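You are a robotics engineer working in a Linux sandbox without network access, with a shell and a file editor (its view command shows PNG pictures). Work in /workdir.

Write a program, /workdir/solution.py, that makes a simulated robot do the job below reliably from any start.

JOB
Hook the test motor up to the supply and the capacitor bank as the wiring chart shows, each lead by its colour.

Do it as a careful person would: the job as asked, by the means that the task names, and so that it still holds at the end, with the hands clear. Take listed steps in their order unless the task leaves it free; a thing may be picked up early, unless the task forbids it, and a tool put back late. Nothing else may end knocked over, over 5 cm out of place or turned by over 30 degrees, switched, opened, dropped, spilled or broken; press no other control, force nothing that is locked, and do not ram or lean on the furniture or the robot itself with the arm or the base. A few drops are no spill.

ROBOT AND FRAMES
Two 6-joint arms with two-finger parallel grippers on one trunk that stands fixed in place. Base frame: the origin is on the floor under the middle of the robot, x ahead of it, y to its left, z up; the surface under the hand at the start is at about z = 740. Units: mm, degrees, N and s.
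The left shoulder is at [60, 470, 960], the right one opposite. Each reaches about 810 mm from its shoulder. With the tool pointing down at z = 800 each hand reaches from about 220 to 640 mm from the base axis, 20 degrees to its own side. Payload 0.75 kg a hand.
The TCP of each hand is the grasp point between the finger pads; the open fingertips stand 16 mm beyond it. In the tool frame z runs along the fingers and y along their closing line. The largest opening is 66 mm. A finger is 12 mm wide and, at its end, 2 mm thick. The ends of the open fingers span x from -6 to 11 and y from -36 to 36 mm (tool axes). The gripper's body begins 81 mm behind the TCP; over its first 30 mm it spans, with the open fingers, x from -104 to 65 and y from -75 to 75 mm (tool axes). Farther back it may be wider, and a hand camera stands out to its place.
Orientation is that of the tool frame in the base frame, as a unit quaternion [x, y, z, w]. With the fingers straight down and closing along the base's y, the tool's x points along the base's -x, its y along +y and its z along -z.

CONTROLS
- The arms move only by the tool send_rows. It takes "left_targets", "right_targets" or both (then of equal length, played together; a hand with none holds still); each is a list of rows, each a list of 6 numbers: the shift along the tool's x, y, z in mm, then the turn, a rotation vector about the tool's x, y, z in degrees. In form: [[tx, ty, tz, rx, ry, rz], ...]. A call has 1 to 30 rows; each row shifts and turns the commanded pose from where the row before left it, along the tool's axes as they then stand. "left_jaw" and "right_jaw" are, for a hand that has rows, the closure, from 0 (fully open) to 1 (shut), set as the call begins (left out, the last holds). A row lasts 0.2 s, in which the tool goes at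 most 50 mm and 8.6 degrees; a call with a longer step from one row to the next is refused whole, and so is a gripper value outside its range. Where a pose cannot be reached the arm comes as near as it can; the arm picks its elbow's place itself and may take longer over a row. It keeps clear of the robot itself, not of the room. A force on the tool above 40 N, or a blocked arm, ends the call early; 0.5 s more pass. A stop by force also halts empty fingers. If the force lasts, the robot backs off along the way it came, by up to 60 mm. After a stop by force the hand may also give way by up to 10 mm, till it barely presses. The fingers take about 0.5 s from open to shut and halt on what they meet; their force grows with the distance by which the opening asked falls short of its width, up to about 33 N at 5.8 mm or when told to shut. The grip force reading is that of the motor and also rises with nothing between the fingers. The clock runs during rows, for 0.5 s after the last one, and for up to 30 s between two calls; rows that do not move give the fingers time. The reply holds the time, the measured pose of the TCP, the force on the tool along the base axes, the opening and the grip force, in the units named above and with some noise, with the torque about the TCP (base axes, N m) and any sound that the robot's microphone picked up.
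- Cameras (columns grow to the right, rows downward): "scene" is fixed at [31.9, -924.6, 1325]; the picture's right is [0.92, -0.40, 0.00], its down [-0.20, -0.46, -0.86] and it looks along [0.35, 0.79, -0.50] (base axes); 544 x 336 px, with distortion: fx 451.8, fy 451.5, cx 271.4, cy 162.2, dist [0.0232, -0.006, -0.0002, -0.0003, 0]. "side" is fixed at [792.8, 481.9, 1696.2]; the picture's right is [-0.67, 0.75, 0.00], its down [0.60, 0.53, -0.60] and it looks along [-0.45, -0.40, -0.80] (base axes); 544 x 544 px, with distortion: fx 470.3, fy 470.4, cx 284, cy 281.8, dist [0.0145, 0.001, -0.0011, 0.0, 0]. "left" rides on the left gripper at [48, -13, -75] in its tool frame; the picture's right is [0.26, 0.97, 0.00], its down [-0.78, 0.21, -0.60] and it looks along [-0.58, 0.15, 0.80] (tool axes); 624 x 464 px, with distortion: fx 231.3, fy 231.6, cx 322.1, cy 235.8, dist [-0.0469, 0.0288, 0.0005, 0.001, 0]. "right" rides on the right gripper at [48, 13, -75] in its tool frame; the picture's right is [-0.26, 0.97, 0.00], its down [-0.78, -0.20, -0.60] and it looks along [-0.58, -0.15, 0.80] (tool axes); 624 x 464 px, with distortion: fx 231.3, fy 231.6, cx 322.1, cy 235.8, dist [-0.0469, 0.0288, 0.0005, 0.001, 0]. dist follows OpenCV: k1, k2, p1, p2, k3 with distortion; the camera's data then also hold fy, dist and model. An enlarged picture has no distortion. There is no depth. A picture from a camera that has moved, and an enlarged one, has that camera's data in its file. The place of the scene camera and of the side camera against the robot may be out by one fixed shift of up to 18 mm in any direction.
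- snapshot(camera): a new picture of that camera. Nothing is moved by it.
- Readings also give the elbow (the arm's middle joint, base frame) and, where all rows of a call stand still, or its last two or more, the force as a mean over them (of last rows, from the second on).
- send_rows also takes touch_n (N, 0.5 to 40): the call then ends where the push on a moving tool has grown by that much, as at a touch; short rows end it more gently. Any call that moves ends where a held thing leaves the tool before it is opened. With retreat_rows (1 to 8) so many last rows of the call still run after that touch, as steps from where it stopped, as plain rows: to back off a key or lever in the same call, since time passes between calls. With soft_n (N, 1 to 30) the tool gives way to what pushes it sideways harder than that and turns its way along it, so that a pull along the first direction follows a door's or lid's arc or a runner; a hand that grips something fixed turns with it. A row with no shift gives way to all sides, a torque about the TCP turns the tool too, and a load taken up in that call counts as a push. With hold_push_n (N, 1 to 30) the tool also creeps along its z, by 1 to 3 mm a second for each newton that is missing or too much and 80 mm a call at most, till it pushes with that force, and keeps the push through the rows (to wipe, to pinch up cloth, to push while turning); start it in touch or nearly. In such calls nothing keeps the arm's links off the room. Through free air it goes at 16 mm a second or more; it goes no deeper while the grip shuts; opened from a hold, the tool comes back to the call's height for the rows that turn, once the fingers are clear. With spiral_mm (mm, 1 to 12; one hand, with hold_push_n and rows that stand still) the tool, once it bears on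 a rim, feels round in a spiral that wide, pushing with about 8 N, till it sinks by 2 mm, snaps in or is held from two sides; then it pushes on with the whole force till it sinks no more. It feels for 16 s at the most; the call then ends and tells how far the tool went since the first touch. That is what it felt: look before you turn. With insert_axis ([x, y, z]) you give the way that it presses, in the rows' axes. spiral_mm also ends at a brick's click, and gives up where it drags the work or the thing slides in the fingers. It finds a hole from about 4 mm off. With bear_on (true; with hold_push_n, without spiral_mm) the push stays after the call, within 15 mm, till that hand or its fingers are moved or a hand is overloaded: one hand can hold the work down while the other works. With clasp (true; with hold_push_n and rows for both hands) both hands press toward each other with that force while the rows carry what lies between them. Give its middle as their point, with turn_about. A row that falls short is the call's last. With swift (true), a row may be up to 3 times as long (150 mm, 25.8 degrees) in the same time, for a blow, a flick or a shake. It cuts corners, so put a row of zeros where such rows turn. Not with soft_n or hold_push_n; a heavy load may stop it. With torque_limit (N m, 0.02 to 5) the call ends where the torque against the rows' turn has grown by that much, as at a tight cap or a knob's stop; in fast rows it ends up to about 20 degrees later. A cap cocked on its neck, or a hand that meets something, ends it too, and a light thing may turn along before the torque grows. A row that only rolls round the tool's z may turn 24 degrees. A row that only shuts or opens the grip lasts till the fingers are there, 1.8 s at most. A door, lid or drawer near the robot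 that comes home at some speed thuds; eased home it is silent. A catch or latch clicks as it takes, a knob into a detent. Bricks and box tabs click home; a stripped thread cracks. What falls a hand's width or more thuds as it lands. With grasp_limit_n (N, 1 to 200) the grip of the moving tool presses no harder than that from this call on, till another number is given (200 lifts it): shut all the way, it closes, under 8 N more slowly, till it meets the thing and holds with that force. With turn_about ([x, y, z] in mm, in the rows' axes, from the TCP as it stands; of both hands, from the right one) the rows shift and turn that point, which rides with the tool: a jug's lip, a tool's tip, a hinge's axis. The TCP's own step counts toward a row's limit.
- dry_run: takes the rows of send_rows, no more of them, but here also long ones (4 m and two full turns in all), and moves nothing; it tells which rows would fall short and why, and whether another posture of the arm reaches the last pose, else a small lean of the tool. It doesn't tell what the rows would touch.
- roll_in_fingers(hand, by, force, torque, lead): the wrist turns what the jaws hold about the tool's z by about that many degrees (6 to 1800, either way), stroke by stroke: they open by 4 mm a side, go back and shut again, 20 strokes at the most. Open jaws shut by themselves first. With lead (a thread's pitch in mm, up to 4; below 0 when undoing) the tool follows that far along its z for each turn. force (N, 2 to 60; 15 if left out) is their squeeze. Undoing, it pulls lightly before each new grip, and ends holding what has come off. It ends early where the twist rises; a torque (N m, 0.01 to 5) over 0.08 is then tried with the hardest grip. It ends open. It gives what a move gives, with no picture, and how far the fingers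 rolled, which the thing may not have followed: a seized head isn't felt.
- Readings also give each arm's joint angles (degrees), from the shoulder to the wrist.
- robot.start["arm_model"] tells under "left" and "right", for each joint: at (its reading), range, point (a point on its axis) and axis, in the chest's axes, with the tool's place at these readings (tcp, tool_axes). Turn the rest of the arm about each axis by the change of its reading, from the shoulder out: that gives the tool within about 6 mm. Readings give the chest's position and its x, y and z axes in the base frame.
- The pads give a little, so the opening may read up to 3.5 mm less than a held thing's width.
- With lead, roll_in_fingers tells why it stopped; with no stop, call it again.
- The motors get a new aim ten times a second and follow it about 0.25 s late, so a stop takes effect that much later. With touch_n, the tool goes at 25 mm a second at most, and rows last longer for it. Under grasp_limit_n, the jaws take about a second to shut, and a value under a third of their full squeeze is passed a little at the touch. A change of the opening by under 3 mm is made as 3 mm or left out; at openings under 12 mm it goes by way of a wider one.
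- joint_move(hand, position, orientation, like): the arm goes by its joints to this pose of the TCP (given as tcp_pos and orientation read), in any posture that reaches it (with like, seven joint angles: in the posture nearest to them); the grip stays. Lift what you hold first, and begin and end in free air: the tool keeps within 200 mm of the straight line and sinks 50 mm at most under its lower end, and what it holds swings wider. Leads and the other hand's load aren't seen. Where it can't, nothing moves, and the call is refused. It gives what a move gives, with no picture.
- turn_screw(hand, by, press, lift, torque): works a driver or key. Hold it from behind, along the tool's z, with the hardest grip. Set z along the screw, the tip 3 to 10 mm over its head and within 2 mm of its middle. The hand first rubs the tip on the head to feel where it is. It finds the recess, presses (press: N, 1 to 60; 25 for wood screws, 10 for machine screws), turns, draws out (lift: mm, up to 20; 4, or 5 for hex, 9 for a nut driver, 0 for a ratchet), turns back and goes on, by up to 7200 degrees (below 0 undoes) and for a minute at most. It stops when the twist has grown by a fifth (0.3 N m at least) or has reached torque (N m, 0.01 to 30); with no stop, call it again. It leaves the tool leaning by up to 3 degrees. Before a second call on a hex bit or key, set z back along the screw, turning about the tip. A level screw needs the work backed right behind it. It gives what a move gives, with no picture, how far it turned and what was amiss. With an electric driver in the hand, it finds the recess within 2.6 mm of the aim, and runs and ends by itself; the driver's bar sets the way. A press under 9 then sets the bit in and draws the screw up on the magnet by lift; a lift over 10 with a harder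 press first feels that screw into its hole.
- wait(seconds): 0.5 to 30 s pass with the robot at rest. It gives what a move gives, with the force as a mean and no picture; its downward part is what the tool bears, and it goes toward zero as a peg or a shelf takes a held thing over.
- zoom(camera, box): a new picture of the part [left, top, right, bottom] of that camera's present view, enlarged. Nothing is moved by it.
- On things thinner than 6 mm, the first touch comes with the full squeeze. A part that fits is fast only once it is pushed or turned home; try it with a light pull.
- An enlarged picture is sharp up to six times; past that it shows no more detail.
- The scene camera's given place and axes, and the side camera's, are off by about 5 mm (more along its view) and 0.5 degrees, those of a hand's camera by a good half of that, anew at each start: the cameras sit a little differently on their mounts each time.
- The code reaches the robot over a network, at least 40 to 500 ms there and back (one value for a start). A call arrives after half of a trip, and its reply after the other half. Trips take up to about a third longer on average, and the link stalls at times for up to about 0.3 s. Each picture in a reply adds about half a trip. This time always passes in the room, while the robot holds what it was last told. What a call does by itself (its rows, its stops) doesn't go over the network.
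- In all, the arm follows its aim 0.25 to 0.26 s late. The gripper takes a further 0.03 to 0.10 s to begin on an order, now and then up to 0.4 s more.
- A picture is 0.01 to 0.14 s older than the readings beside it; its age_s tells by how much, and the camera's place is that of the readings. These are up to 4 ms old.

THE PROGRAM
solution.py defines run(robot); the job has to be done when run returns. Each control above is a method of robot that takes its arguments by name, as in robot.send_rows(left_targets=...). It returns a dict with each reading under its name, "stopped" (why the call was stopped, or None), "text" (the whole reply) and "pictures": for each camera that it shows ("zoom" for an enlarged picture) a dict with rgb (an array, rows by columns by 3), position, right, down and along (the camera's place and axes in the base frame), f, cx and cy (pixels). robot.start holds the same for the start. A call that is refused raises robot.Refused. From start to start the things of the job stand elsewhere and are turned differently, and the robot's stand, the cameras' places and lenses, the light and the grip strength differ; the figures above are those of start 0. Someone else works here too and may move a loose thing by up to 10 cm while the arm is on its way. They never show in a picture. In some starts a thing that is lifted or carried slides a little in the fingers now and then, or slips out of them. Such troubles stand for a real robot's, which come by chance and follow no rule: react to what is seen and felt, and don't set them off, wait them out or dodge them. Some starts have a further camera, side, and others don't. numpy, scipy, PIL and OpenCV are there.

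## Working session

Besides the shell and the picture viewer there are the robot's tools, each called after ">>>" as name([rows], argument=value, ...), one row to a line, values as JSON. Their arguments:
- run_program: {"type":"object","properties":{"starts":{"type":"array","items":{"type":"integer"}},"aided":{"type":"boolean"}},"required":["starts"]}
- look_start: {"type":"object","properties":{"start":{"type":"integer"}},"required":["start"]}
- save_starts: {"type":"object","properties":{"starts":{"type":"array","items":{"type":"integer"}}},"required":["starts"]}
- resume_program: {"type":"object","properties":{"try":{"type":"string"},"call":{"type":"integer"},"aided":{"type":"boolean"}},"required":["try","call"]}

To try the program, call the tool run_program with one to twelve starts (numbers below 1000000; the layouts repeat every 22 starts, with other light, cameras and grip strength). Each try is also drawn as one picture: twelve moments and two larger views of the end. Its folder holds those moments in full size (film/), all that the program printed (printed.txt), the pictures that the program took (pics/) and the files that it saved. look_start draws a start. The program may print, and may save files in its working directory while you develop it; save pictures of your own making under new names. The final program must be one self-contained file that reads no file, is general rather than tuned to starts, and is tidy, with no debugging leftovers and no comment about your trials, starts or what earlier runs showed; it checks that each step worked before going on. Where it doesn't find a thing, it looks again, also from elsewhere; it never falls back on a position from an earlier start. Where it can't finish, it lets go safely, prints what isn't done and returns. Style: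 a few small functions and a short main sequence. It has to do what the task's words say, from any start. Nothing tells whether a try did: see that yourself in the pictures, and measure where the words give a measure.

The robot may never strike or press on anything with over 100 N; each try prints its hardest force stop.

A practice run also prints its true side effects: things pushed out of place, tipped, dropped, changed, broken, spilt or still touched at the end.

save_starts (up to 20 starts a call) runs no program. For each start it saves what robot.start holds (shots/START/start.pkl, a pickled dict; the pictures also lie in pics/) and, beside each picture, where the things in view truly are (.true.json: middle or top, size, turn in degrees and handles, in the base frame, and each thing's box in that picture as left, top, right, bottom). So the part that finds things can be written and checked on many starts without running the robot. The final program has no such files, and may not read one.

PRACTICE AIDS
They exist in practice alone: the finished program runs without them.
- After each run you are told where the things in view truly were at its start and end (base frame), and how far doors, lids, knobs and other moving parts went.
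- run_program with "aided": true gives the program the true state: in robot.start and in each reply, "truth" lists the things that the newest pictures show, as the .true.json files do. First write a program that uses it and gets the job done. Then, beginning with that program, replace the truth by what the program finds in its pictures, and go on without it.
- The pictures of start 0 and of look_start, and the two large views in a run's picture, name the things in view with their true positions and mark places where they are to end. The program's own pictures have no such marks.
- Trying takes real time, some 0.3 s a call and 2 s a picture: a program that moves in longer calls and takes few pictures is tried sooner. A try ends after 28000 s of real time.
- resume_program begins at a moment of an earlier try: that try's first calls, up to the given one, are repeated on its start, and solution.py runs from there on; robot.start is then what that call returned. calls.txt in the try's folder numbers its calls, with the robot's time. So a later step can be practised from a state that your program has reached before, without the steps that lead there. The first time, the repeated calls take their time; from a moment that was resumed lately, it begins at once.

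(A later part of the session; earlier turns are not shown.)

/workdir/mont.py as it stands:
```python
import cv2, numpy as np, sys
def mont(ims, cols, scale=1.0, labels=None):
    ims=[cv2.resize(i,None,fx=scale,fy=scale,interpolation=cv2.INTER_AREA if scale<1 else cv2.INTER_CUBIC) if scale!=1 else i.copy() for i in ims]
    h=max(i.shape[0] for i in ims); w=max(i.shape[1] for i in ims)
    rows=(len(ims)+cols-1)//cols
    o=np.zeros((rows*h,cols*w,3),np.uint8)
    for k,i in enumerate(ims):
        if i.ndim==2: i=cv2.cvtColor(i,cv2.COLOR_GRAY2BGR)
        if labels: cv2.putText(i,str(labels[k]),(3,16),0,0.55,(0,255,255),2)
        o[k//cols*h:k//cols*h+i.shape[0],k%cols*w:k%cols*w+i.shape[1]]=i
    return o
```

View /workdir/v/scene0.png

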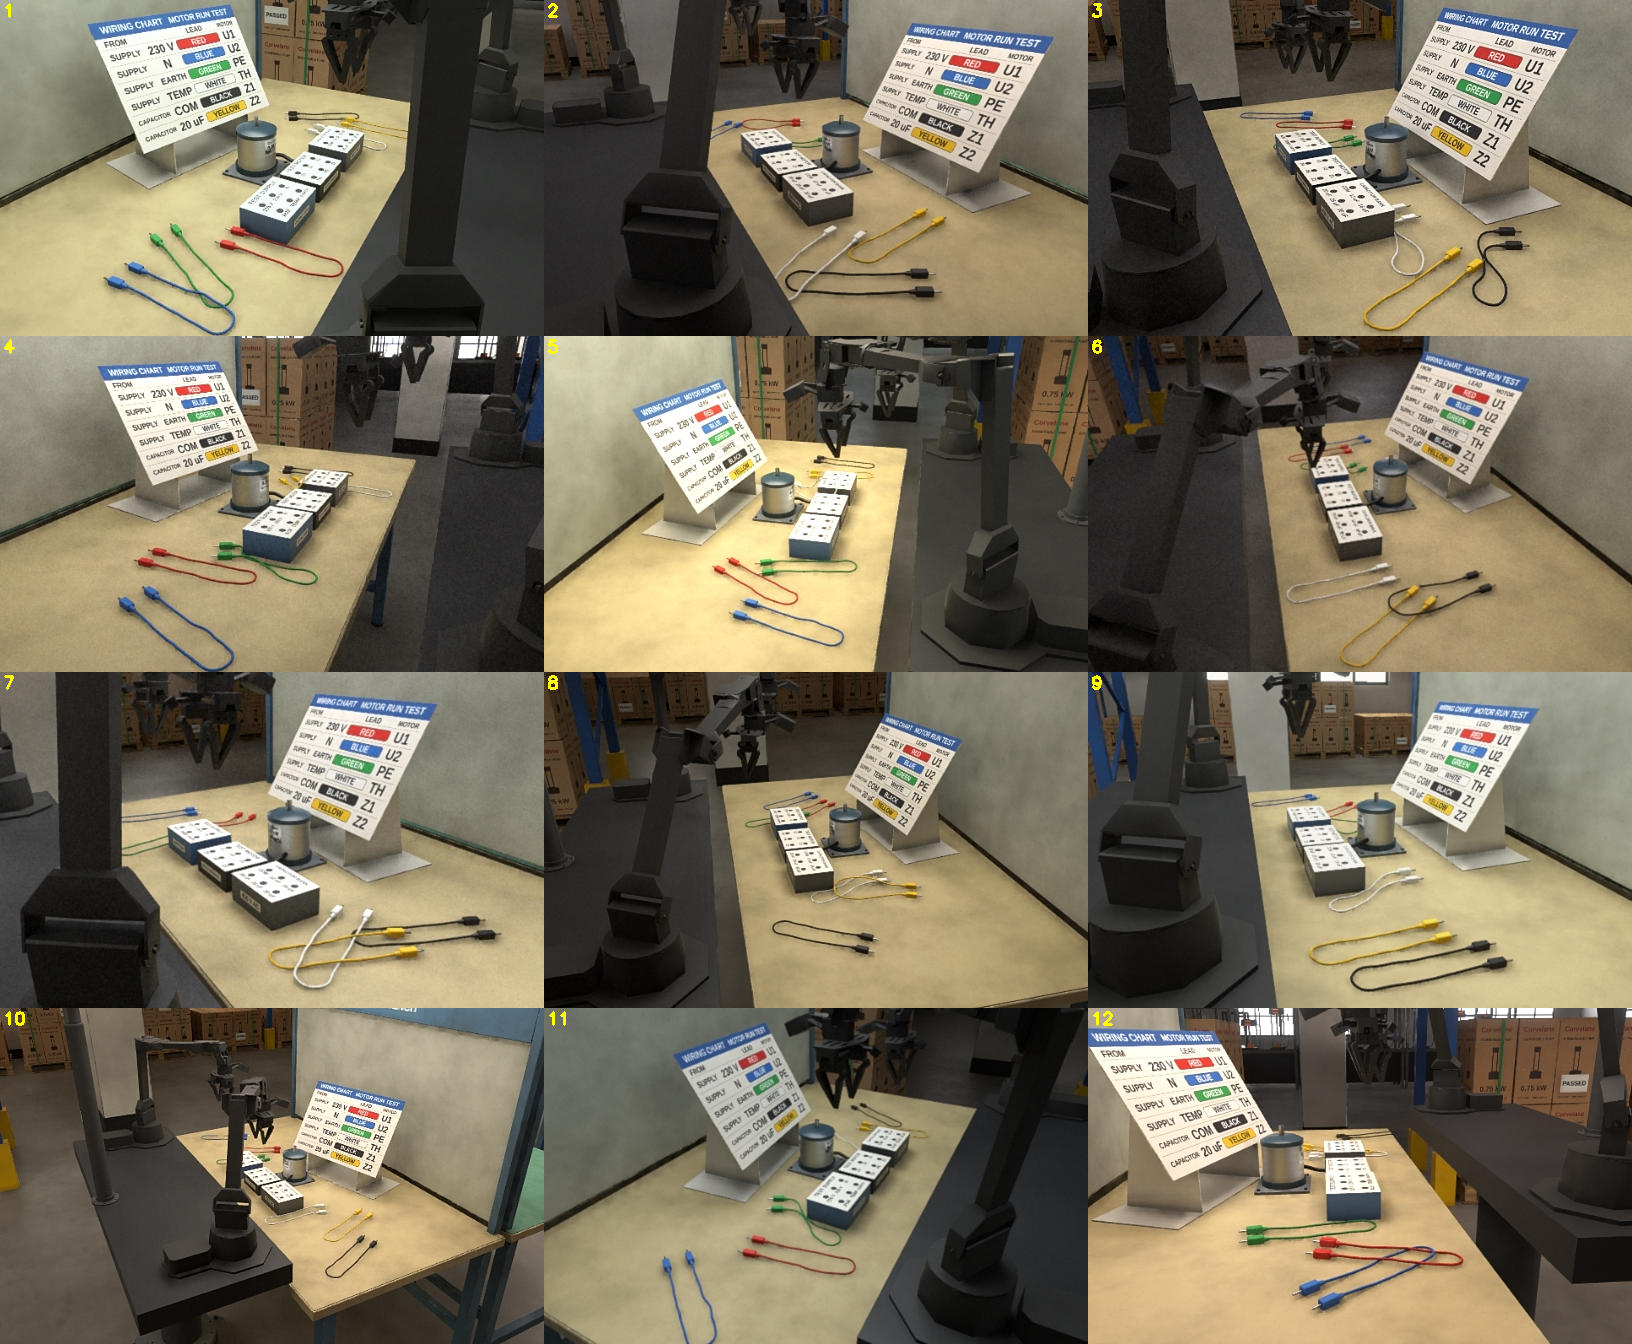

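View /workdir/v/side0.png

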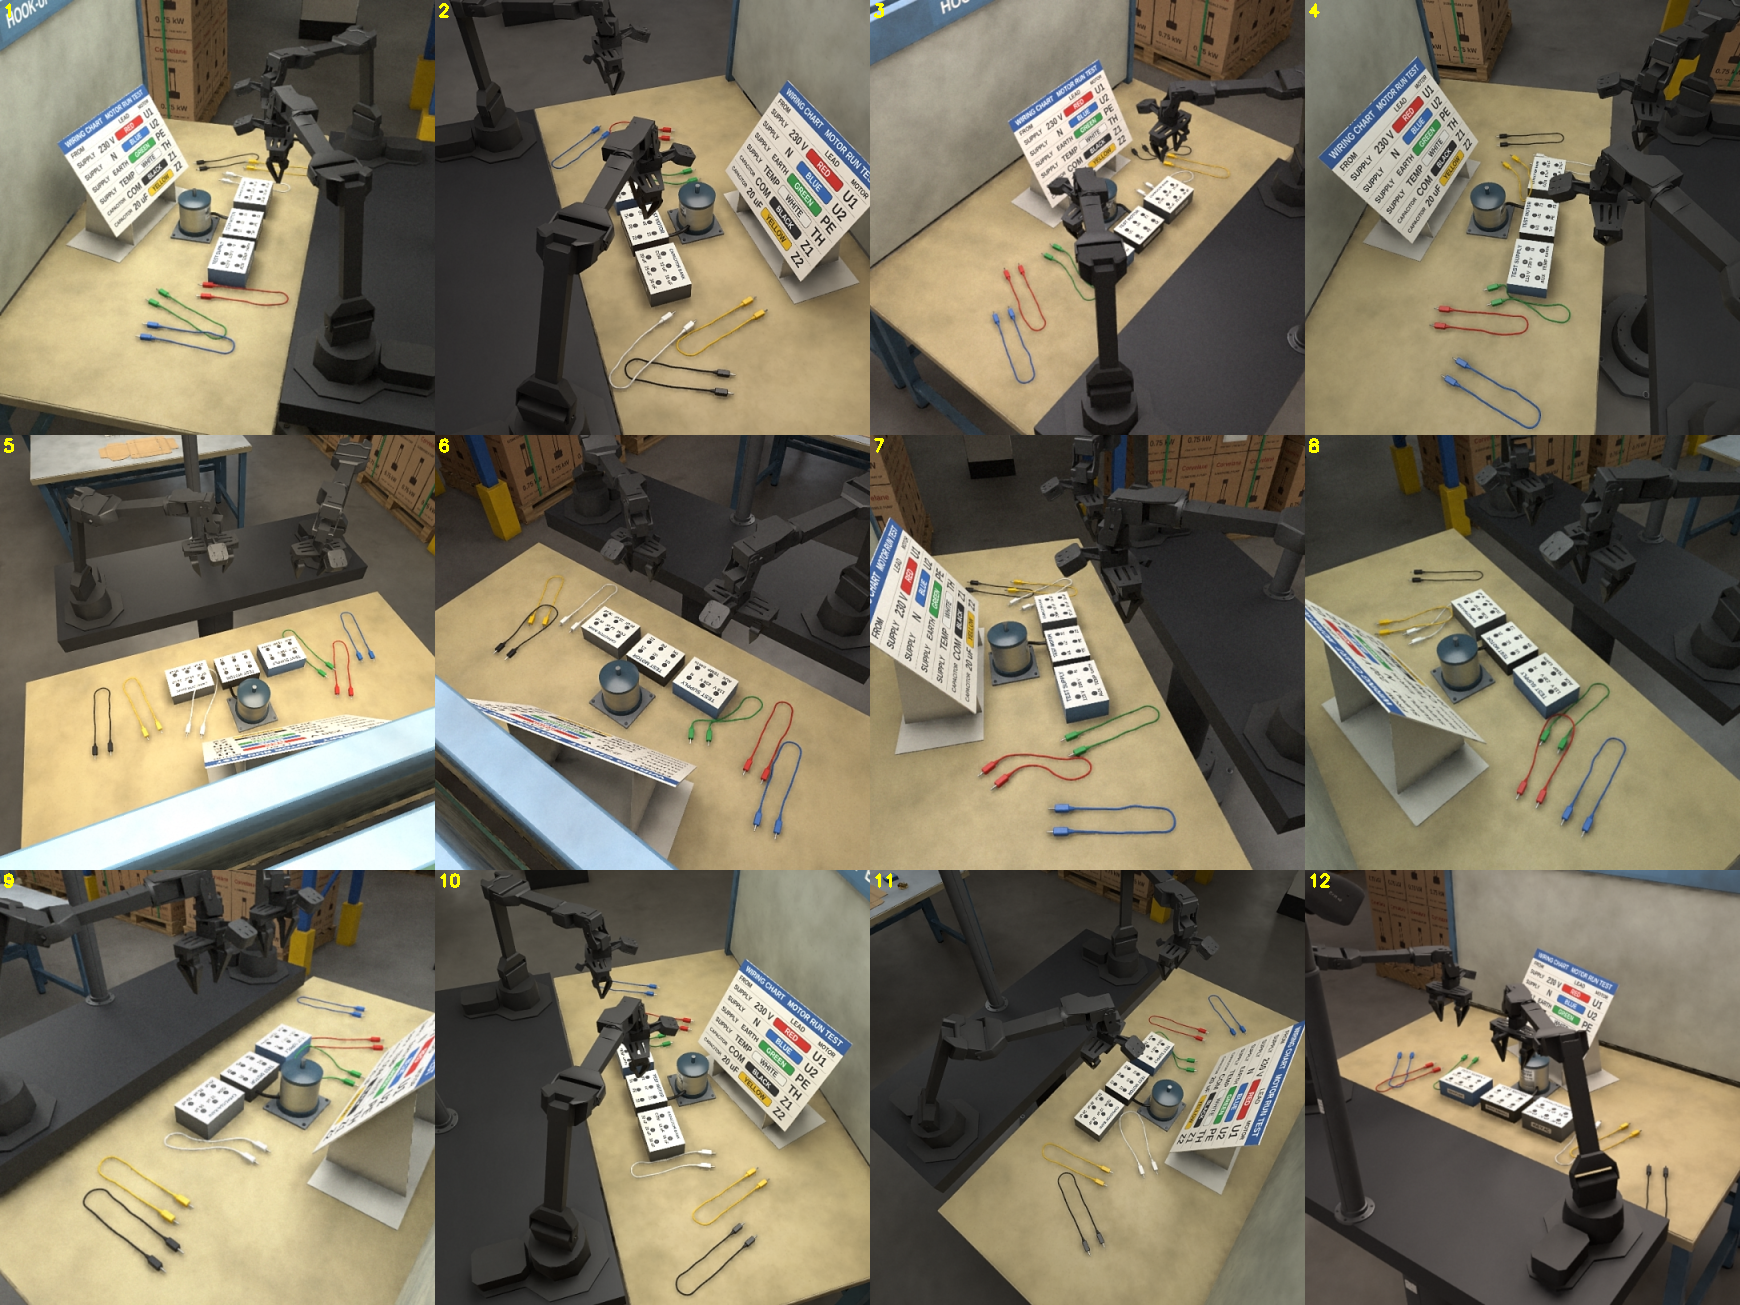

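View /workdir/v/scene1.png

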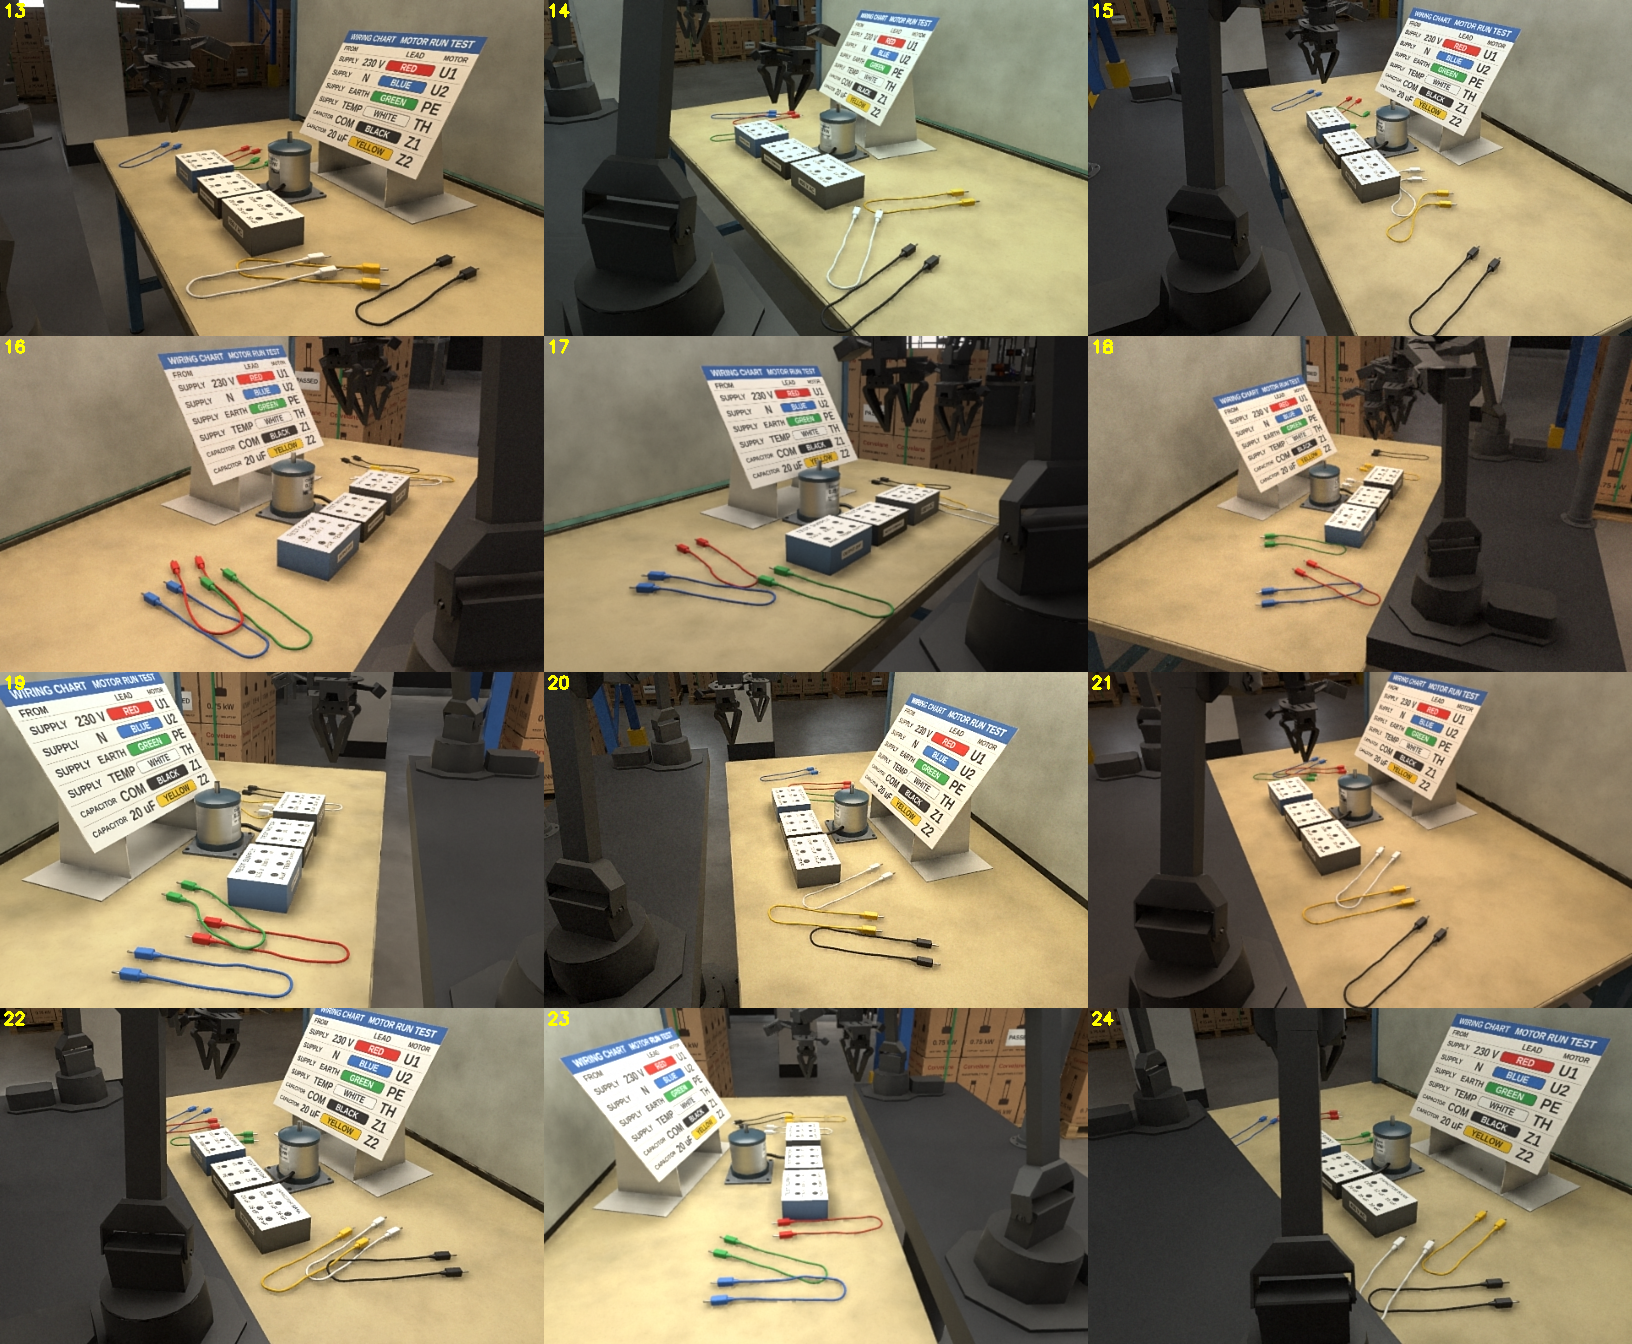

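```bash
cd /workdir; cat > lay.py <<'E'
import json,glob,pickle,numpy as np,cv2
from mont import mont
col=dict(red=(0,0,255),blue=(255,0,0),green=(0,160,0),white=(170,170,170),black=(0,0,0),yellow=(0,200,230))
ims=[]
for s in list(range(22))+[22,44]:
    T={}
    for f in glob.glob(f'shots/{s}/pics/*.true.json'):
        for t in json.load(open(f))['things']:
            T[(t['name'],tuple(t['centre']))]=t
    im=np.full((330,600,3),255,np.uint8)
    P=lambda p:(int(300-p[1]/2),int(370-p[0]/2))
    n=0
    for (nm,c),t in T.items():
        cc=col.get(nm.split()[0],(255,0,255))
        if 'plug' in nm:
            a=np.radians(t['yaw']+90); d=np.array([np.cos(a),np.sin(a),0])*21
            cv2.line(im,P(np.array(c)-d),P(np.array(c)+d),cc,6); n+=1
            if t['tilt']<86 or c[2]>749: print(s,nm,c,t['tilt'])
        elif 'corners' in t:
            cv2.polylines(im,[np.array([P(q) for q in t['corners']])],True,cc,1)
        else: print(s,t)
    st=pickle.load(open(f'shots/{s}/start.pkl','rb'))
    print(s,n,st['left_tcp_pos'],st['right_tcp_pos'],st['arm_model']['left']['point'][1],st['chest position'],list(st['pictures']), min(t['foot_top_z'][0] for t in T.values() if 'foot_top_z' in t), [ (p['rgb'].shape[:2],p['f']) for k,p in st['pictures'].items() if k in('left',)])
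    for y in(-470,470): cv2.circle(im,P((60+40,y)),5,(0,0,0),1)
    for x in (200,400,600): cv2.line(im,P((x,-600)),P((x,600)),(220,220,220),1)
    for y in (-400,-200,0,200,400): cv2.line(im,P((100,y)),P((700,y)),(220,220,220),1)
    cv2.rectangle(im,(0,0),(599,329),(0,0,0),1)
    ims.append(im)
cv2.imwrite('v/lay.png',mont(ims,4,0.8,list(range(23))+[44]))
E
python3 lay.py
```

```text
0 10 [329.6, 127.3, 1055.9] [273.0, -93.9, 1068.6] [60.0, 470.0, 0.0] [-0.1, -0.1, 960.0] ['scene', 'right', 'left', 'side'] 740.0 [((464, 624), 231.3)]
1 10 [269.8, 104.4, 1076.6] [322.6, -143.8, 1064.3] [60.0, 470.0, 0.0] [0.1, 0.1, 959.9] ['scene', 'right', 'left', 'side'] 740.0 [((464, 624), 231.3)]
2 10 [376.5, 292.4, 1082.3] [344.1, -76.4, 1000.5] [60.0, 470.0, 0.0] [-0.0, 0.0, 959.9] ['scene', 'right', 'left', 'side'] 740.0 [((464, 624), 231.3)]
3 10 [389.8, 147.1, 967.4] [367.1, -198.5, 1031.8] [60.0, 470.0, 0.0] [-0.1, 0.1, 960.0] ['scene', 'right', 'left', 'side'] 740.0 [((464, 624), 231.3)]
4 10 [324.0, 140.5, 1032.5] [272.9, -94.2, 1086.9] [60.0, 470.0, 0.0] [-0.1, 0.0, 960.0] ['scene', 'right', 'left', 'side'] 740.0 [((464, 624), 231.3)]
5 10 [364.5, 203.6, 1050.1] [277.2, -78.6, 1069.7] [60.0, 470.0, 0.0] [-0.1, -0.3, 959.9] ['scene', 'right', 'left', 'side'] 740.0 [((464, 624), 231.3)]
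6 10 [428.5, 316.5, 1024.3] [351.2, -19.3, 965.9] [60.0, 470.0, 0.0] [-0.1, -0.1, 960.0] ['scene', 'right', 'left', 'side'] 740.0 [((464, 624), 231.3)]
7 10 [359.7, 211.7, 1038.2] [325.5, -135.4, 1032.6] [60.0, 470.0, 0.0] [-0.1, -0.1, 960.1] ['scene', 'right', 'left', 'side'] 740.0 [((464, 624), 231.3)]
8 10 [382.4, 330.1, 1089.1] [288.4, -18.2, 1052.8] [60.0, 470.0, 0.0] [-0.0, -0.0, 960.2] ['scene', 'right', 'left', 'side'] 740.0 [((464, 624), 231.3)]
9 10 [306.0, 178.4, 1070.8] [283.0, -54.2, 1055.7] [60.0, 470.0, 0.0] [-0.0, 0.1, 960.2] ['scene', 'right', 'left', 'side'] 740.0 [((464, 624), 231.3)]
10 10 [306.9, 175.7, 1066.8] [342.8, -81.3, 988.9] [60.0, 470.0, 0.0] [-0.0, -0.0, 960.1] ['scene', 'right', 'left', 'side'] 740.0 [((464, 624), 231.3)]
11 10 [345.5, 302.0, 1068.8] [347.4, -59.5, 1003.9] [60.0, 470.0, 0.0] [0.1, 0.1, 959.9] ['scene', 'right', 'left', 'side'] 740.0 [((464, 624), 231.3)]
12 10 [411.2, 239.1, 1012.2] [348.9, -47.3, 988.8] [60.0, 470.0, 0.0] [0.1, 0.0, 959.9] ['scene', 'right', 'left', 'side'] 740.0 [((464, 624), 231.3)]
13 10 [380.5, 245.5, 1004.2] [346.9, -56.8, 966.7] [60.0, 470.0, 0.0] [0.1, 0.0, 960.0] ['scene', 'right', 'left', 'side'] 740.0 [((464, 624), 231.3)]
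14 10 [316.2, 157.4, 1063.6] [384.2, -160.2, 967.5] [60.0, 470.0, 0.0] [-0.1, 0.0, 959.9] ['scene', 'right', 'left', 'side'] 740.0 [((464, 624), 231.3)]
15 10 [439.5, 275.7, 1003.2] [329.7, -124.8, 1040.9] [60.0, 470.0, 0.0] [0.1, -0.1, 959.9] ['scene', 'right', 'left', 'side'] 740.0 [((464, 624), 231.3)]
16 10 [321.9, 144.3, 1044.4] [395.6, -129.3, 967.3] [60.0, 470.0, 0.0] [0.0, -0.1, 959.9] ['scene', 'right', 'left', 'side'] 740.0 [((464, 624), 231.3)]
17 10 [364.7, 202.9, 1011.5] [349.3, -45.2, 966.9] [60.0, 470.0, 0.0] [-0.2, 0.0, 960.2] ['scene', 'right', 'left', 'side'] 740.0 [((464, 624), 231.3)]
18 10 [266.4, 111.3, 1082.3] [390.9, -142.9, 967.2] [60.0, 470.0, 0.0] [-0.2, -0.1, 960.1] ['scene', 'right', 'left', 'side'] 740.0 [((464, 624), 231.3)]
19 10 [320.7, 147.7, 1020.5] [378.0, -174.2, 967.4] [60.0, 470.0, 0.0] [-0.0, 0.1, 960.0] ['scene', 'right', 'left', 'side'] 740.0 [((464, 624), 231.3)]
20 10 [359.2, 213.0, 1045.1] [270.4, -100.6, 1076.4] [60.0, 470.0, 0.0] [-0.0, 0.1, 960.0] ['scene', 'right', 'left', 'side'] 740.0 [((464, 624), 231.3)]
21 10 [258.9, 768.9, 994.2] [342.1, -83.6, 1014.6] [60.0, 470.0, 0.0] [0.1, 0.1, 960.0] ['scene', 'right', 'left', 'side'] 740.0 [((464, 624), 231.3)]
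22 10 [261.9, 122.5, 1089.2] [277.4, -79.9, 1046.7] [60.0, 470.0, 0.0] [-0.0, -0.0, 959.9] ['scene', 'right', 'left', 'side'] 740.0 [((464, 624), 231.3)]
44 10 [318.0, 154.5, 1056.4] [261.4, -123.9, 1082.0] [60.0, 470.0, 0.0] [-0.1, 0.2, 959.9] ['scene', 'right', 'left', 'side'] 740.0 [((464, 624), 231.3)]
```

View /workdir/v/lay.png

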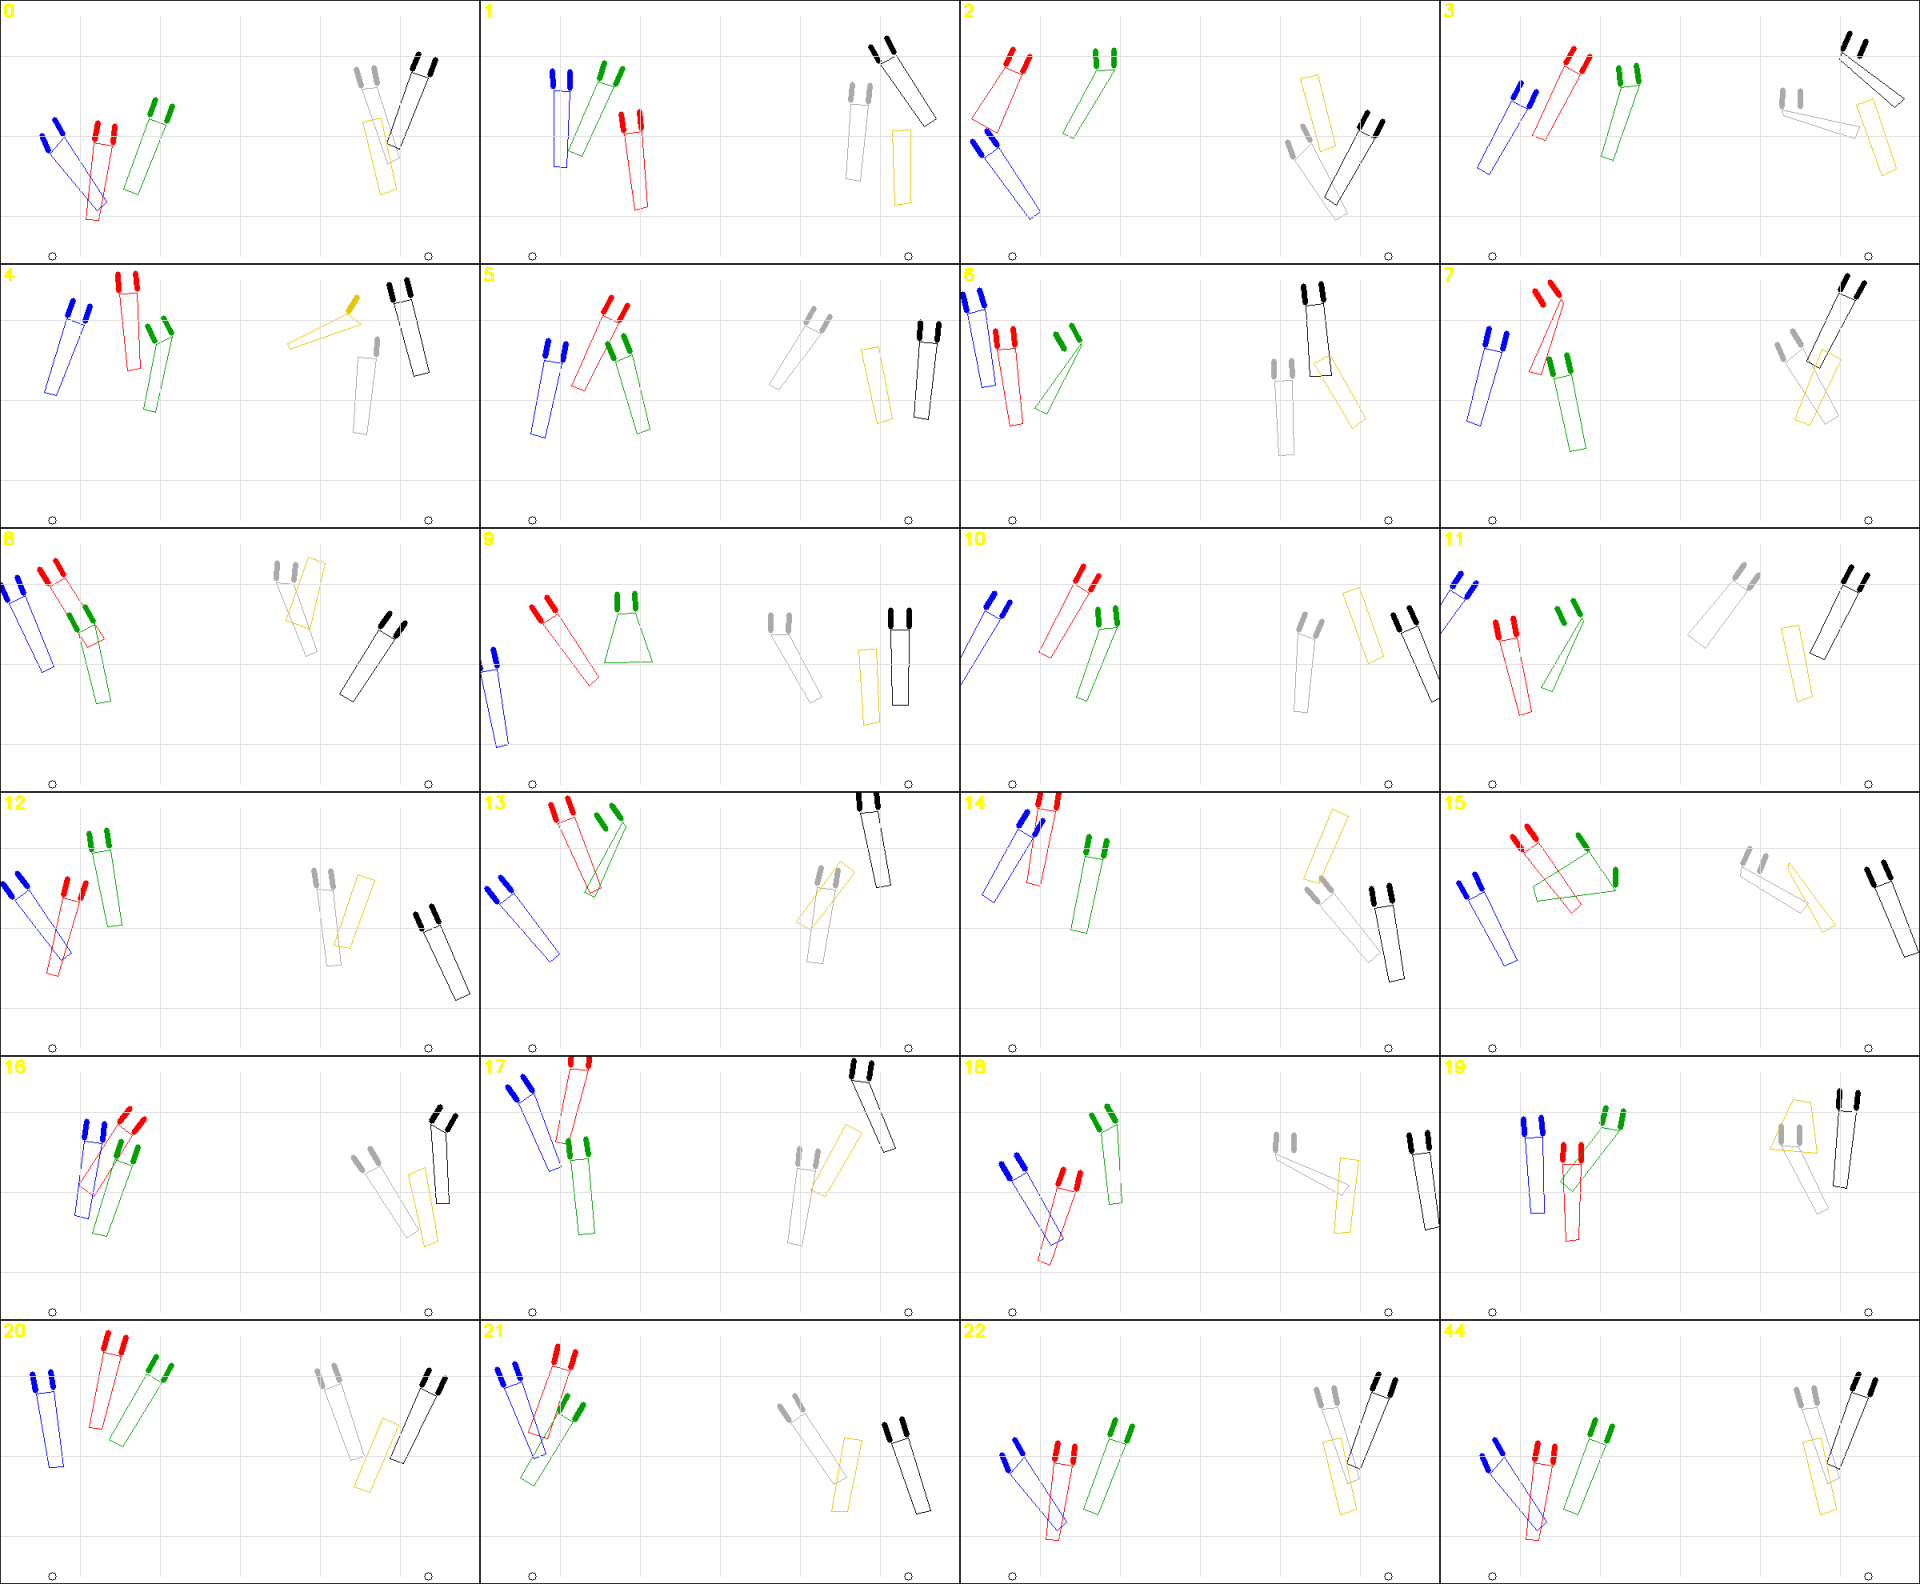

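```bash
cd /workdir; mkdir -p exp; cat > exp/base.py <<'E'
import time
import numpy as np, cv2
from scipy.spatial.transform import Rotation as Rot
np.set_printoptions(precision=1, suppress=True, linewidth=200)
def pose(r,h):
    return np.array(r[h+'_tcp_pos'],float), Rot.from_quat(r[h+'_orientation']).as_matrix()
def rows_to(p0,R0,p1,R1,step=30,turn=6):
    w=Rot.from_matrix(R0.T@R1).as_rotvec()
    n=int(max(1,np.ceil(np.linalg.norm(p1-p0)/step),np.ceil(np.degrees(np.linalg.norm(w))/turn)))
    out=[];R=R0
    for i in range(n):
        out.append([float(v) for v in np.r_[R.T@(p1-p0)/n,np.degrees(w)/n]])
        R=R@Rot.from_rotvec(w/n).as_matrix()
    return out
DOWN=np.diag([-1.,1,-1])
def ori(yaw=0,lean=0,flip=False):
    R=Rot.from_euler('z',yaw,degrees=True).as_matrix()@Rot.from_euler('y',-lean,degrees=True).as_matrix()@DOWN
    return R@np.diag([-1.,-1,1]) if flip else R
class Rb:
    def __init__(s,robot): s.robot=robot; s.r=robot.start
    def call(s,name,**k):
        t=time.time(); r=getattr(s.robot,name)(**k)
        if 'left_tcp_pos' in r: s.r=r
        print(name,'real %.1f'%(time.time()-t),'clock',r.get('clock'),'stopped',r.get('stopped'),list(r.get('pictures',{})))
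        return r
    def go(s,h,p,R,**k):
        rows=rows_to(*pose(s.r,h),np.array(p,float),R)
        for i in range(0,len(rows),30):
            r=s.call('send_rows',**{h+'_targets':rows[i:i+30]},**k)
        q,Q=pose(s.r,h)
        print('  err',q-p,np.degrees(Rot.from_matrix(Q@R.T).as_rotvec()),'J',s.r[h+'_joint angles'],'F',s.r[h+'_wrist_force'])
        return r
E
cat exp/base.py > solution.py; cat >> solution.py <<'E'
def run(robot):
    import os
    print(os.getcwd(), os.listdir('.'), [m for m in dir(robot) if not m.startswith('_')])
    b=Rb(robot)
    r=b.go('right',[350,-350,1000],ori(0,0)); print(r['text']); print(list(r))
    r=b.go('left',[370,130,900],ori(0,-30))
    r=b.call('snapshot',camera='left'); print(r['text'],list(r))
    r=b.call('zoom',camera='left',box=[200,80,440,260]); print(r['text'],{k:v for k,v in r['pictures']['zoom'].items() if k!='rgb'}, r['pictures']['zoom']['rgb'].shape)
    r=b.go('left',[370,0,900],ori(0,-30))
    r=b.call('snapshot',camera='left')
    r=b.call('zoom',camera='scene',box=[150,40,330,200])
    r=b.go('left',[420,330,900],ori(0,-30))
    r=b.go('left',[420,330,800],ori(0,-30))
    r=b.call('snapshot',camera='left')
    r=b.call('zoom',camera='left',box=[260,150,380,260])
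    r=b.call('dry_run',left_targets=[[0,0,0,0,0,170]]); print(r['text'])
    r=b.call('joint_move',hand='right',position=[480,-330,820],orientation=list(Rot.from_matrix(ori(0,35,True)).as_quat())); print(r['text'])
    r=b.call('snapshot',camera='right')
    r=b.call('zoom',camera='scene',box=[230,80,430,260])
    r=b.call('send_rows',right_targets=[[0]*6]*3,right_jaw=0.8); print(r['text'])
    r=b.call('snapshot',camera='right')
E
```

```text
(no output)
```

>>> run_program(starts=[0], aided=true)

```text
start 0: the program ran to its end; ended at 17 s after 17 calls; force stops 0; side effects: none; picture: runs/003_start0/film.png
truly, at the start (base frame, mm): red test lead middle [278.0, 359.0, 745.0]; red test plug middle [412.0, 359.0, 747.0], turned -103.0 degrees; red test plug middle [404.0, 315.0, 746.0], turned -98.0 degrees; blue test lead middle [292.0, 400.0, 744.0]; blue test plug middle [382.0, 487.0, 746.0], turned -65.0 degrees; blue test plug middle [423.0, 453.0, 746.0], turned -62.0 degrees; green test lead middle [340.0, 244.0, 743.0]; green test plug middle [472.0, 218.0, 746.0], turned -111.0 degrees; green test plug middle [456.0, 176.0, 746.0], turned -111.0 degrees; white test lead middle [422.0, -354.0, 744.0]; white test plug middle [546.0, -297.0, 746.0], turned -74.0 degrees; white test plug middle [551.0, -339.0, 746.0], turned -80.0 degrees; black test lead middle [455.0, -414.0, 744.0]; black test plug middle [586.0, -439.0, 746.0], turned -110.0 degrees; black test plug middle [572.0, -482.0, 746.0], turned -111.0 degrees; yellow test lead middle [341.0, -353.0, 745.0]
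truly, at the end (base frame, mm): red test lead middle [278.0, 359.0, 745.0]; red test plug middle [412.0, 359.0, 747.0], turned -103.0 degrees; red test plug middle [404.0, 315.0, 746.0], turned -98.0 degrees; blue test lead middle [292.0, 400.0, 744.0]; blue test plug middle [382.0, 487.0, 746.0], turned -65.0 degrees; blue test plug middle [423.0, 453.0, 746.0], turned -62.0 degrees; green test lead middle [340.0, 244.0, 743.0]; green test plug middle [472.0, 218.0, 746.0], turned -111.0 degrees; green test plug middle [456.0, 176.0, 746.0], turned -111.0 degrees; white test lead middle [422.0, -354.0, 744.0]; white test plug middle [546.0, -297.0, 746.0], turned -74.0 degrees; white test plug middle [551.0, -339.0, 746.0], turned -80.0 degrees; black test lead middle [455.0, -414.0, 744.0]; black test plug middle [586.0, -439.0, 746.0], turned -110.0 degrees; black test plug middle [572.0, -482.0, 746.0], turned -111.0 degrees; yellow test lead middle [341.0, -353.0, 745.0]
7 stopped None []
  err [ 1.2 39.5  0.2] [-0.1 -0.3  0.1] J [46.3, 65.2, 0.0, 16.7, 24.0, 117.3, 53.9] F [-4.1, 4.6, 0.2]
snapshot real 0.9 clock None stopped None ['left']
zoom real 0.8 clock None stopped None ['zoom']
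send_rows real 3.1 clock 10.2 stopped None []
  err [ -1.8  -0.3 -10.6] [ 0.1  1.7 -0. ] J [16.9, 32.2, 0.0, 81.9, 8.7, 96.4, 15.5] F [8.5, -2.7, -1.0]
send_rows real 1.4 clock 11.5 stopped None []
  err [ 5.4 -1.8 12.8] [-0.7 -1.4 -0.3] J [16.9, 38.7, 0.0, 85.6, 8.5, 83.3, 13.3] F [1.2, -0.6, 1.8]
snapshot real 1.0 clock None stopped None ['left']
zoom real 1.0 clock None stopped None ['zoom']
dry_run real 0.3 clock None stopped None []
every row is in reach
joint_move real 2.0 clock 14.6 stopped None []
clock: 14.6
left_tcp_pos: [424.9, 328.6, 811.4]
left_orientation: [0.004, 0.969, -0.005, -0.247]
left_wrist_force: [0.2, 0.0, 1.5]
left_ft_torque: [0.05, 0.1, -0.04]
left_finger_gap: 66.0
left_gripper_force: 0.0
left_joint angles: [16.9, 38.8, 0.0, 85.7, 8.5, 83.0, 13.3]
left_elbow: [284.1, 402.0, 1157.2]
right_tcp_pos: [480.2, -332.6, 818.7]
right_orientation: [0.954, -0.005, 0.299, 0.002]
right_wrist_force: [-0.4, 0.4, 2.9]
right_ft_torque: [-0.09, 0.02, -0.11]
right_finger_gap: 66.0
right_gripper_force: 0.1
right_joint angles: [24.4, 19.5, 0.0, 123.6, -71.8, 14.8, -87.9]
right_elbow: [202.0, -405.1, 1223.0]
chest position: [-0.1, -0.1, 960.0]
chest axes: [[1.0, 0.0, 0.0], [0.0, 1.0, 0.0], [0.0, 0.0, 1.0]]
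snapshot real 1.0 clock None stopped None ['right']
zoom real 0.6 clock None stopped None ['zoom']
send_rows real 0.9 clock 16.9 stopped None []
clock: 16.9
left_tcp_pos: [424.7, 328.7, 811.0]
left_orientation: [0.003, 0.969, -0.005, -0.247]
left_wrist_force: [-0.1, 0.0, 3.1]
left_mean force: [0.03, -0.12, 1.98]
left_ft_torque: [0.02, 0.1, -0.01]
left_finger_gap: 66.0
left_gripper_force: 0.1
left_joint angles: [16.9, 38.8, 0.0, 85.8, 8.5, 83.0, 13.3]
left_elbow: [284.1, 402.0, 1157.2]
right_tcp_pos: [477.8, -331.1, 816.1]
right_orientation: [0.955, -0.002, 0.296, 0.0]
right_wrist_force: [-0.8, -0.2, 0.5]
right_mean force: [0.07, -0.19, 0.81]
right_ft_torque: [0.07, 0.0, 0.14]
right_finger_gap: 12.9
right_gripper_force: 0.0
right_joint angles: [24.6, 19.7, 0.0, 123.9, -72.5, 14.4, -87.2]
right_elbow: [203.0, -405.1, 1221.9]
right joints allow a turn about the tool's z of: [260.0, -90.0]
chest position: [-0.1, -0.1, 960.0]
chest axes: [[1.0, 0.0, 0.0], [0.0, 1.0, 0.0], [0.0, 0.0, 1.0]]
snapshot real 1.0 clock None stopped None ['right']
```

```bash
cd /workdir; ls -R runs/003_start0 | head -60; cat runs/003_start0/printed.txt | head -70; cat runs/003_start0/calls.txt | cut -c1-200
```

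```text
runs/003_start0:
calls.txt
film
film.png
pics
printed.txt
solution.py

runs/003_start0/film:
00_0s.png
01_0s.png
02_5s.png
03_5s.png
04_5s.png
05_10s.png
06_10s.png
07_17s.png
08_17s.png
09_17s.png
10_17s.png
11_17s.png

runs/003_start0/pics:
000_left.json
000_left.png
000_right.json
000_right.png
000_scene.json
000_scene.png
000_side.json
000_side.png
003_left.json
003_left.png
004_zoom.json
004_zoom.png
007_left.json
007_left.png
008_zoom.json
008_zoom.png
012_left.json
012_left.png
013_zoom.json
013_zoom.png
016_right.json
016_right.png
017_zoom.json
017_zoom.png
020_right.json
020_right.png
/workdir/runs/003_start0 ['.link', 'solution.py', 'printed.txt', 'pics'] ['Refused', 'start']
send_rows real 2.1 clock 2.6 stopped None []
  err [ 0.1  0.8 -1.2] [0.  0.8 0. ] J [22.4, -6.7, 0.0, 109.5, 0.4, 78.0, 22.3] F [6.9, 2.5, 1.4]
clock: 2.6
left_tcp_pos: [329.6, 127.3, 1056.0]
left_orientation: [0.002, 1.0, 0.005, -0.004]
left_wrist_force: [-0.1, 0.3, -1.5]
left_ft_torque: [-0.02, 0.01, -0.03]
left_finger_gap: 66.0
left_gripper_force: 0.1
left_joint angles: [51.8, 16.0, 0.0, 69.5, 0.1, 95.3, 51.6]
left_elbow: [146.1, 360.1, 1232.0]
right_tcp_pos: [350.1, -349.2, 998.8]
right_orientation: [0.0, 1.0, 0.0, -0.007]
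right_wrist_force: [6.9, 2.5, 1.4]
right_ft_torque: [-0.1, 0.1, -0.01]
right_finger_gap: 66.0
right_gripper_force: 0.1
right_joint angles: [22.4, -6.7, 0.0, 109.5, 0.4, 78.0, 22.3]
right_elbow: [82.0, -460.9, 1265.0]
right joints allow a turn about the tool's z of: [150.0, -190.0]
chest position: [-0.1, -0.1, 960.0]
chest axes: [[1.0, 0.0, 0.0], [0.0, 1.0, 0.0], [0.0, 0.0, 1.0]]
['stopped', 'text', 'clock', 'left_tcp_pos', 'left_orientation', 'left_wrist_force', 'left_ft_torque', 'left_finger_gap', 'left_gripper_force', 'left_joint angles', 'left_elbow', 'right_tcp_pos', 'right_orientation', 'right_wrist_force', 'right_ft_torque', 'right_finger_gap', 'right_gripper_force', 'right_joint angles', 'right_elbow', "right joints allow a turn about the tool's z of", 'chest position', 'chest axes', 'truth', 'pictures']
send_rows real 1.4 clock 4.5 stopped None []
  err [-1.  -1.5  4. ] [-0.2 -0.5  0.1] J [39.9, 40.4, 0.0, 63.5, 18.8, 99.0, 39.1] F [-6.5, 5.7, 0.2]
snapshot real 1.1 clock None stopped None ['left']
taken ['stopped', 'text', 'taken', 'truth', 'pictures']
zoom real 0.9 clock None stopped None ['zoom']
2.50 times; it has an f, cx and cy of its own {'position': array([364.8, 114.9, 992.9]), 'right': array([-0.2,  1. ,  0.1]), 'down': array([1. , 0.2, 0.1]), 'along': array([ 0.1,  0.1, -1. ]), 'f': 578.0, 'cx': 318.1, 'cy': 397.2, 'age_s': 0.056} (458, 624, 3)
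send_rows real 1.3 clock 6.7 stopped None []
  err [ 1.2 39.5  0.2] [-0.1 -0.3  0.1] J [46.3, 65.2, 0.0, 16.7, 24.0, 117.3, 53.9] F [-4.1, 4.6, 0.2]
snapshot real 0.9 clock None stopped None ['left']
zoom real 0.8 clock None stopped None ['zoom']
send_rows real 3.1 clock 10.2 stopped None []
  err [ -1.8  -0.3 -10.6] [ 0.1  1.7 -0. ] J [16.9, 32.2, 0.0, 81.9, 8.7, 96.4, 15.5] F [8.5, -2.7, -1.0]
send_rows real 1.4 clock 11.5 stopped None []
  err [ 5.4 -1.8 12.8] [-0.7 -1.4 -0.3] J [16.9, 38.7, 0.0, 85.6, 8.5, 83.3, 13.3] F [1.2, -0.6, 1.8]
snapshot real 1.0 clock None stopped None ['left']
zoom real 1.0 clock None stopped None ['zoom']
dry_run real 0.3 clock None stopped None []
every row is in reach
joint_move real 2.0 clock 14.6 stopped None []
clock: 14.6
left_tcp_pos: [424.9, 328.6, 811.4]
left_orientation: [0.004, 0.969, -0.005, -0.247]
left_wrist_force: [0.2, 0.0, 1.5]
left_ft_torque: [0.05, 0.1, -0.04]
left_finger_gap: 66.0
left_gripper_force: 0.0
left_joint angles: [16.9, 38.8, 0.0, 85.7, 8.5, 83.0, 13.3]
left_elbow: [284.1, 402.0, 1157.2]
right_tcp_pos: [480.2, -332.6, 818.7]
right_orientation: [0.954, -0.005, 0.299, 0.002]
right_wrist_force: [-0.4, 0.4, 2.9]
right_ft_torque: [-0.09, 0.02, -0.11]
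right_finger_gap: 66.0
right_gripper_force: 0.1
right_joint angles: [24.4, 19.5, 0.0, 123.6, -71.8, 14.8, -87.9]
right_elbow: [202.0, -405.1, 1223.0]
chest position: [-0.1, -0.1, 960.0]
chest axes: [[1.0, 0.0, 0.0], [0.0, 1.0, 0.0], [0.0, 0.0, 1.0]]
snapshot real 1.0 clock None stopped None ['right']
zoom real 0.6 clock None stopped None ['zoom']
send_rows real 0.9 clock 16.9 stopped None []
clock: 16.9
left_tcp_pos: [424.7, 328.7, 811.0]
left_orientation: [0.003, 0.969, -0.005, -0.247]
left_wrist_force: [-0.1, 0.0, 3.1]
left_mean force: [0.03, -0.12, 1.98]
1 2.6 s send_rows
2 4.5 s send_rows
3 4.7 s snapshot
4 5.0 s zoom
5 6.7 s send_rows
6 6.8 s snapshot
7 7.2 s zoom
8 10.2 s send_rows
9 11.5 s send_rows
10 11.7 s snapshot
11 12.0 s zoom
12 12.3 s dry_run
13 14.6 s joint_move
14 14.8 s snapshot
15 15.1 s zoom
16 16.9 s send_rows
17 17.1 s snapshot
```

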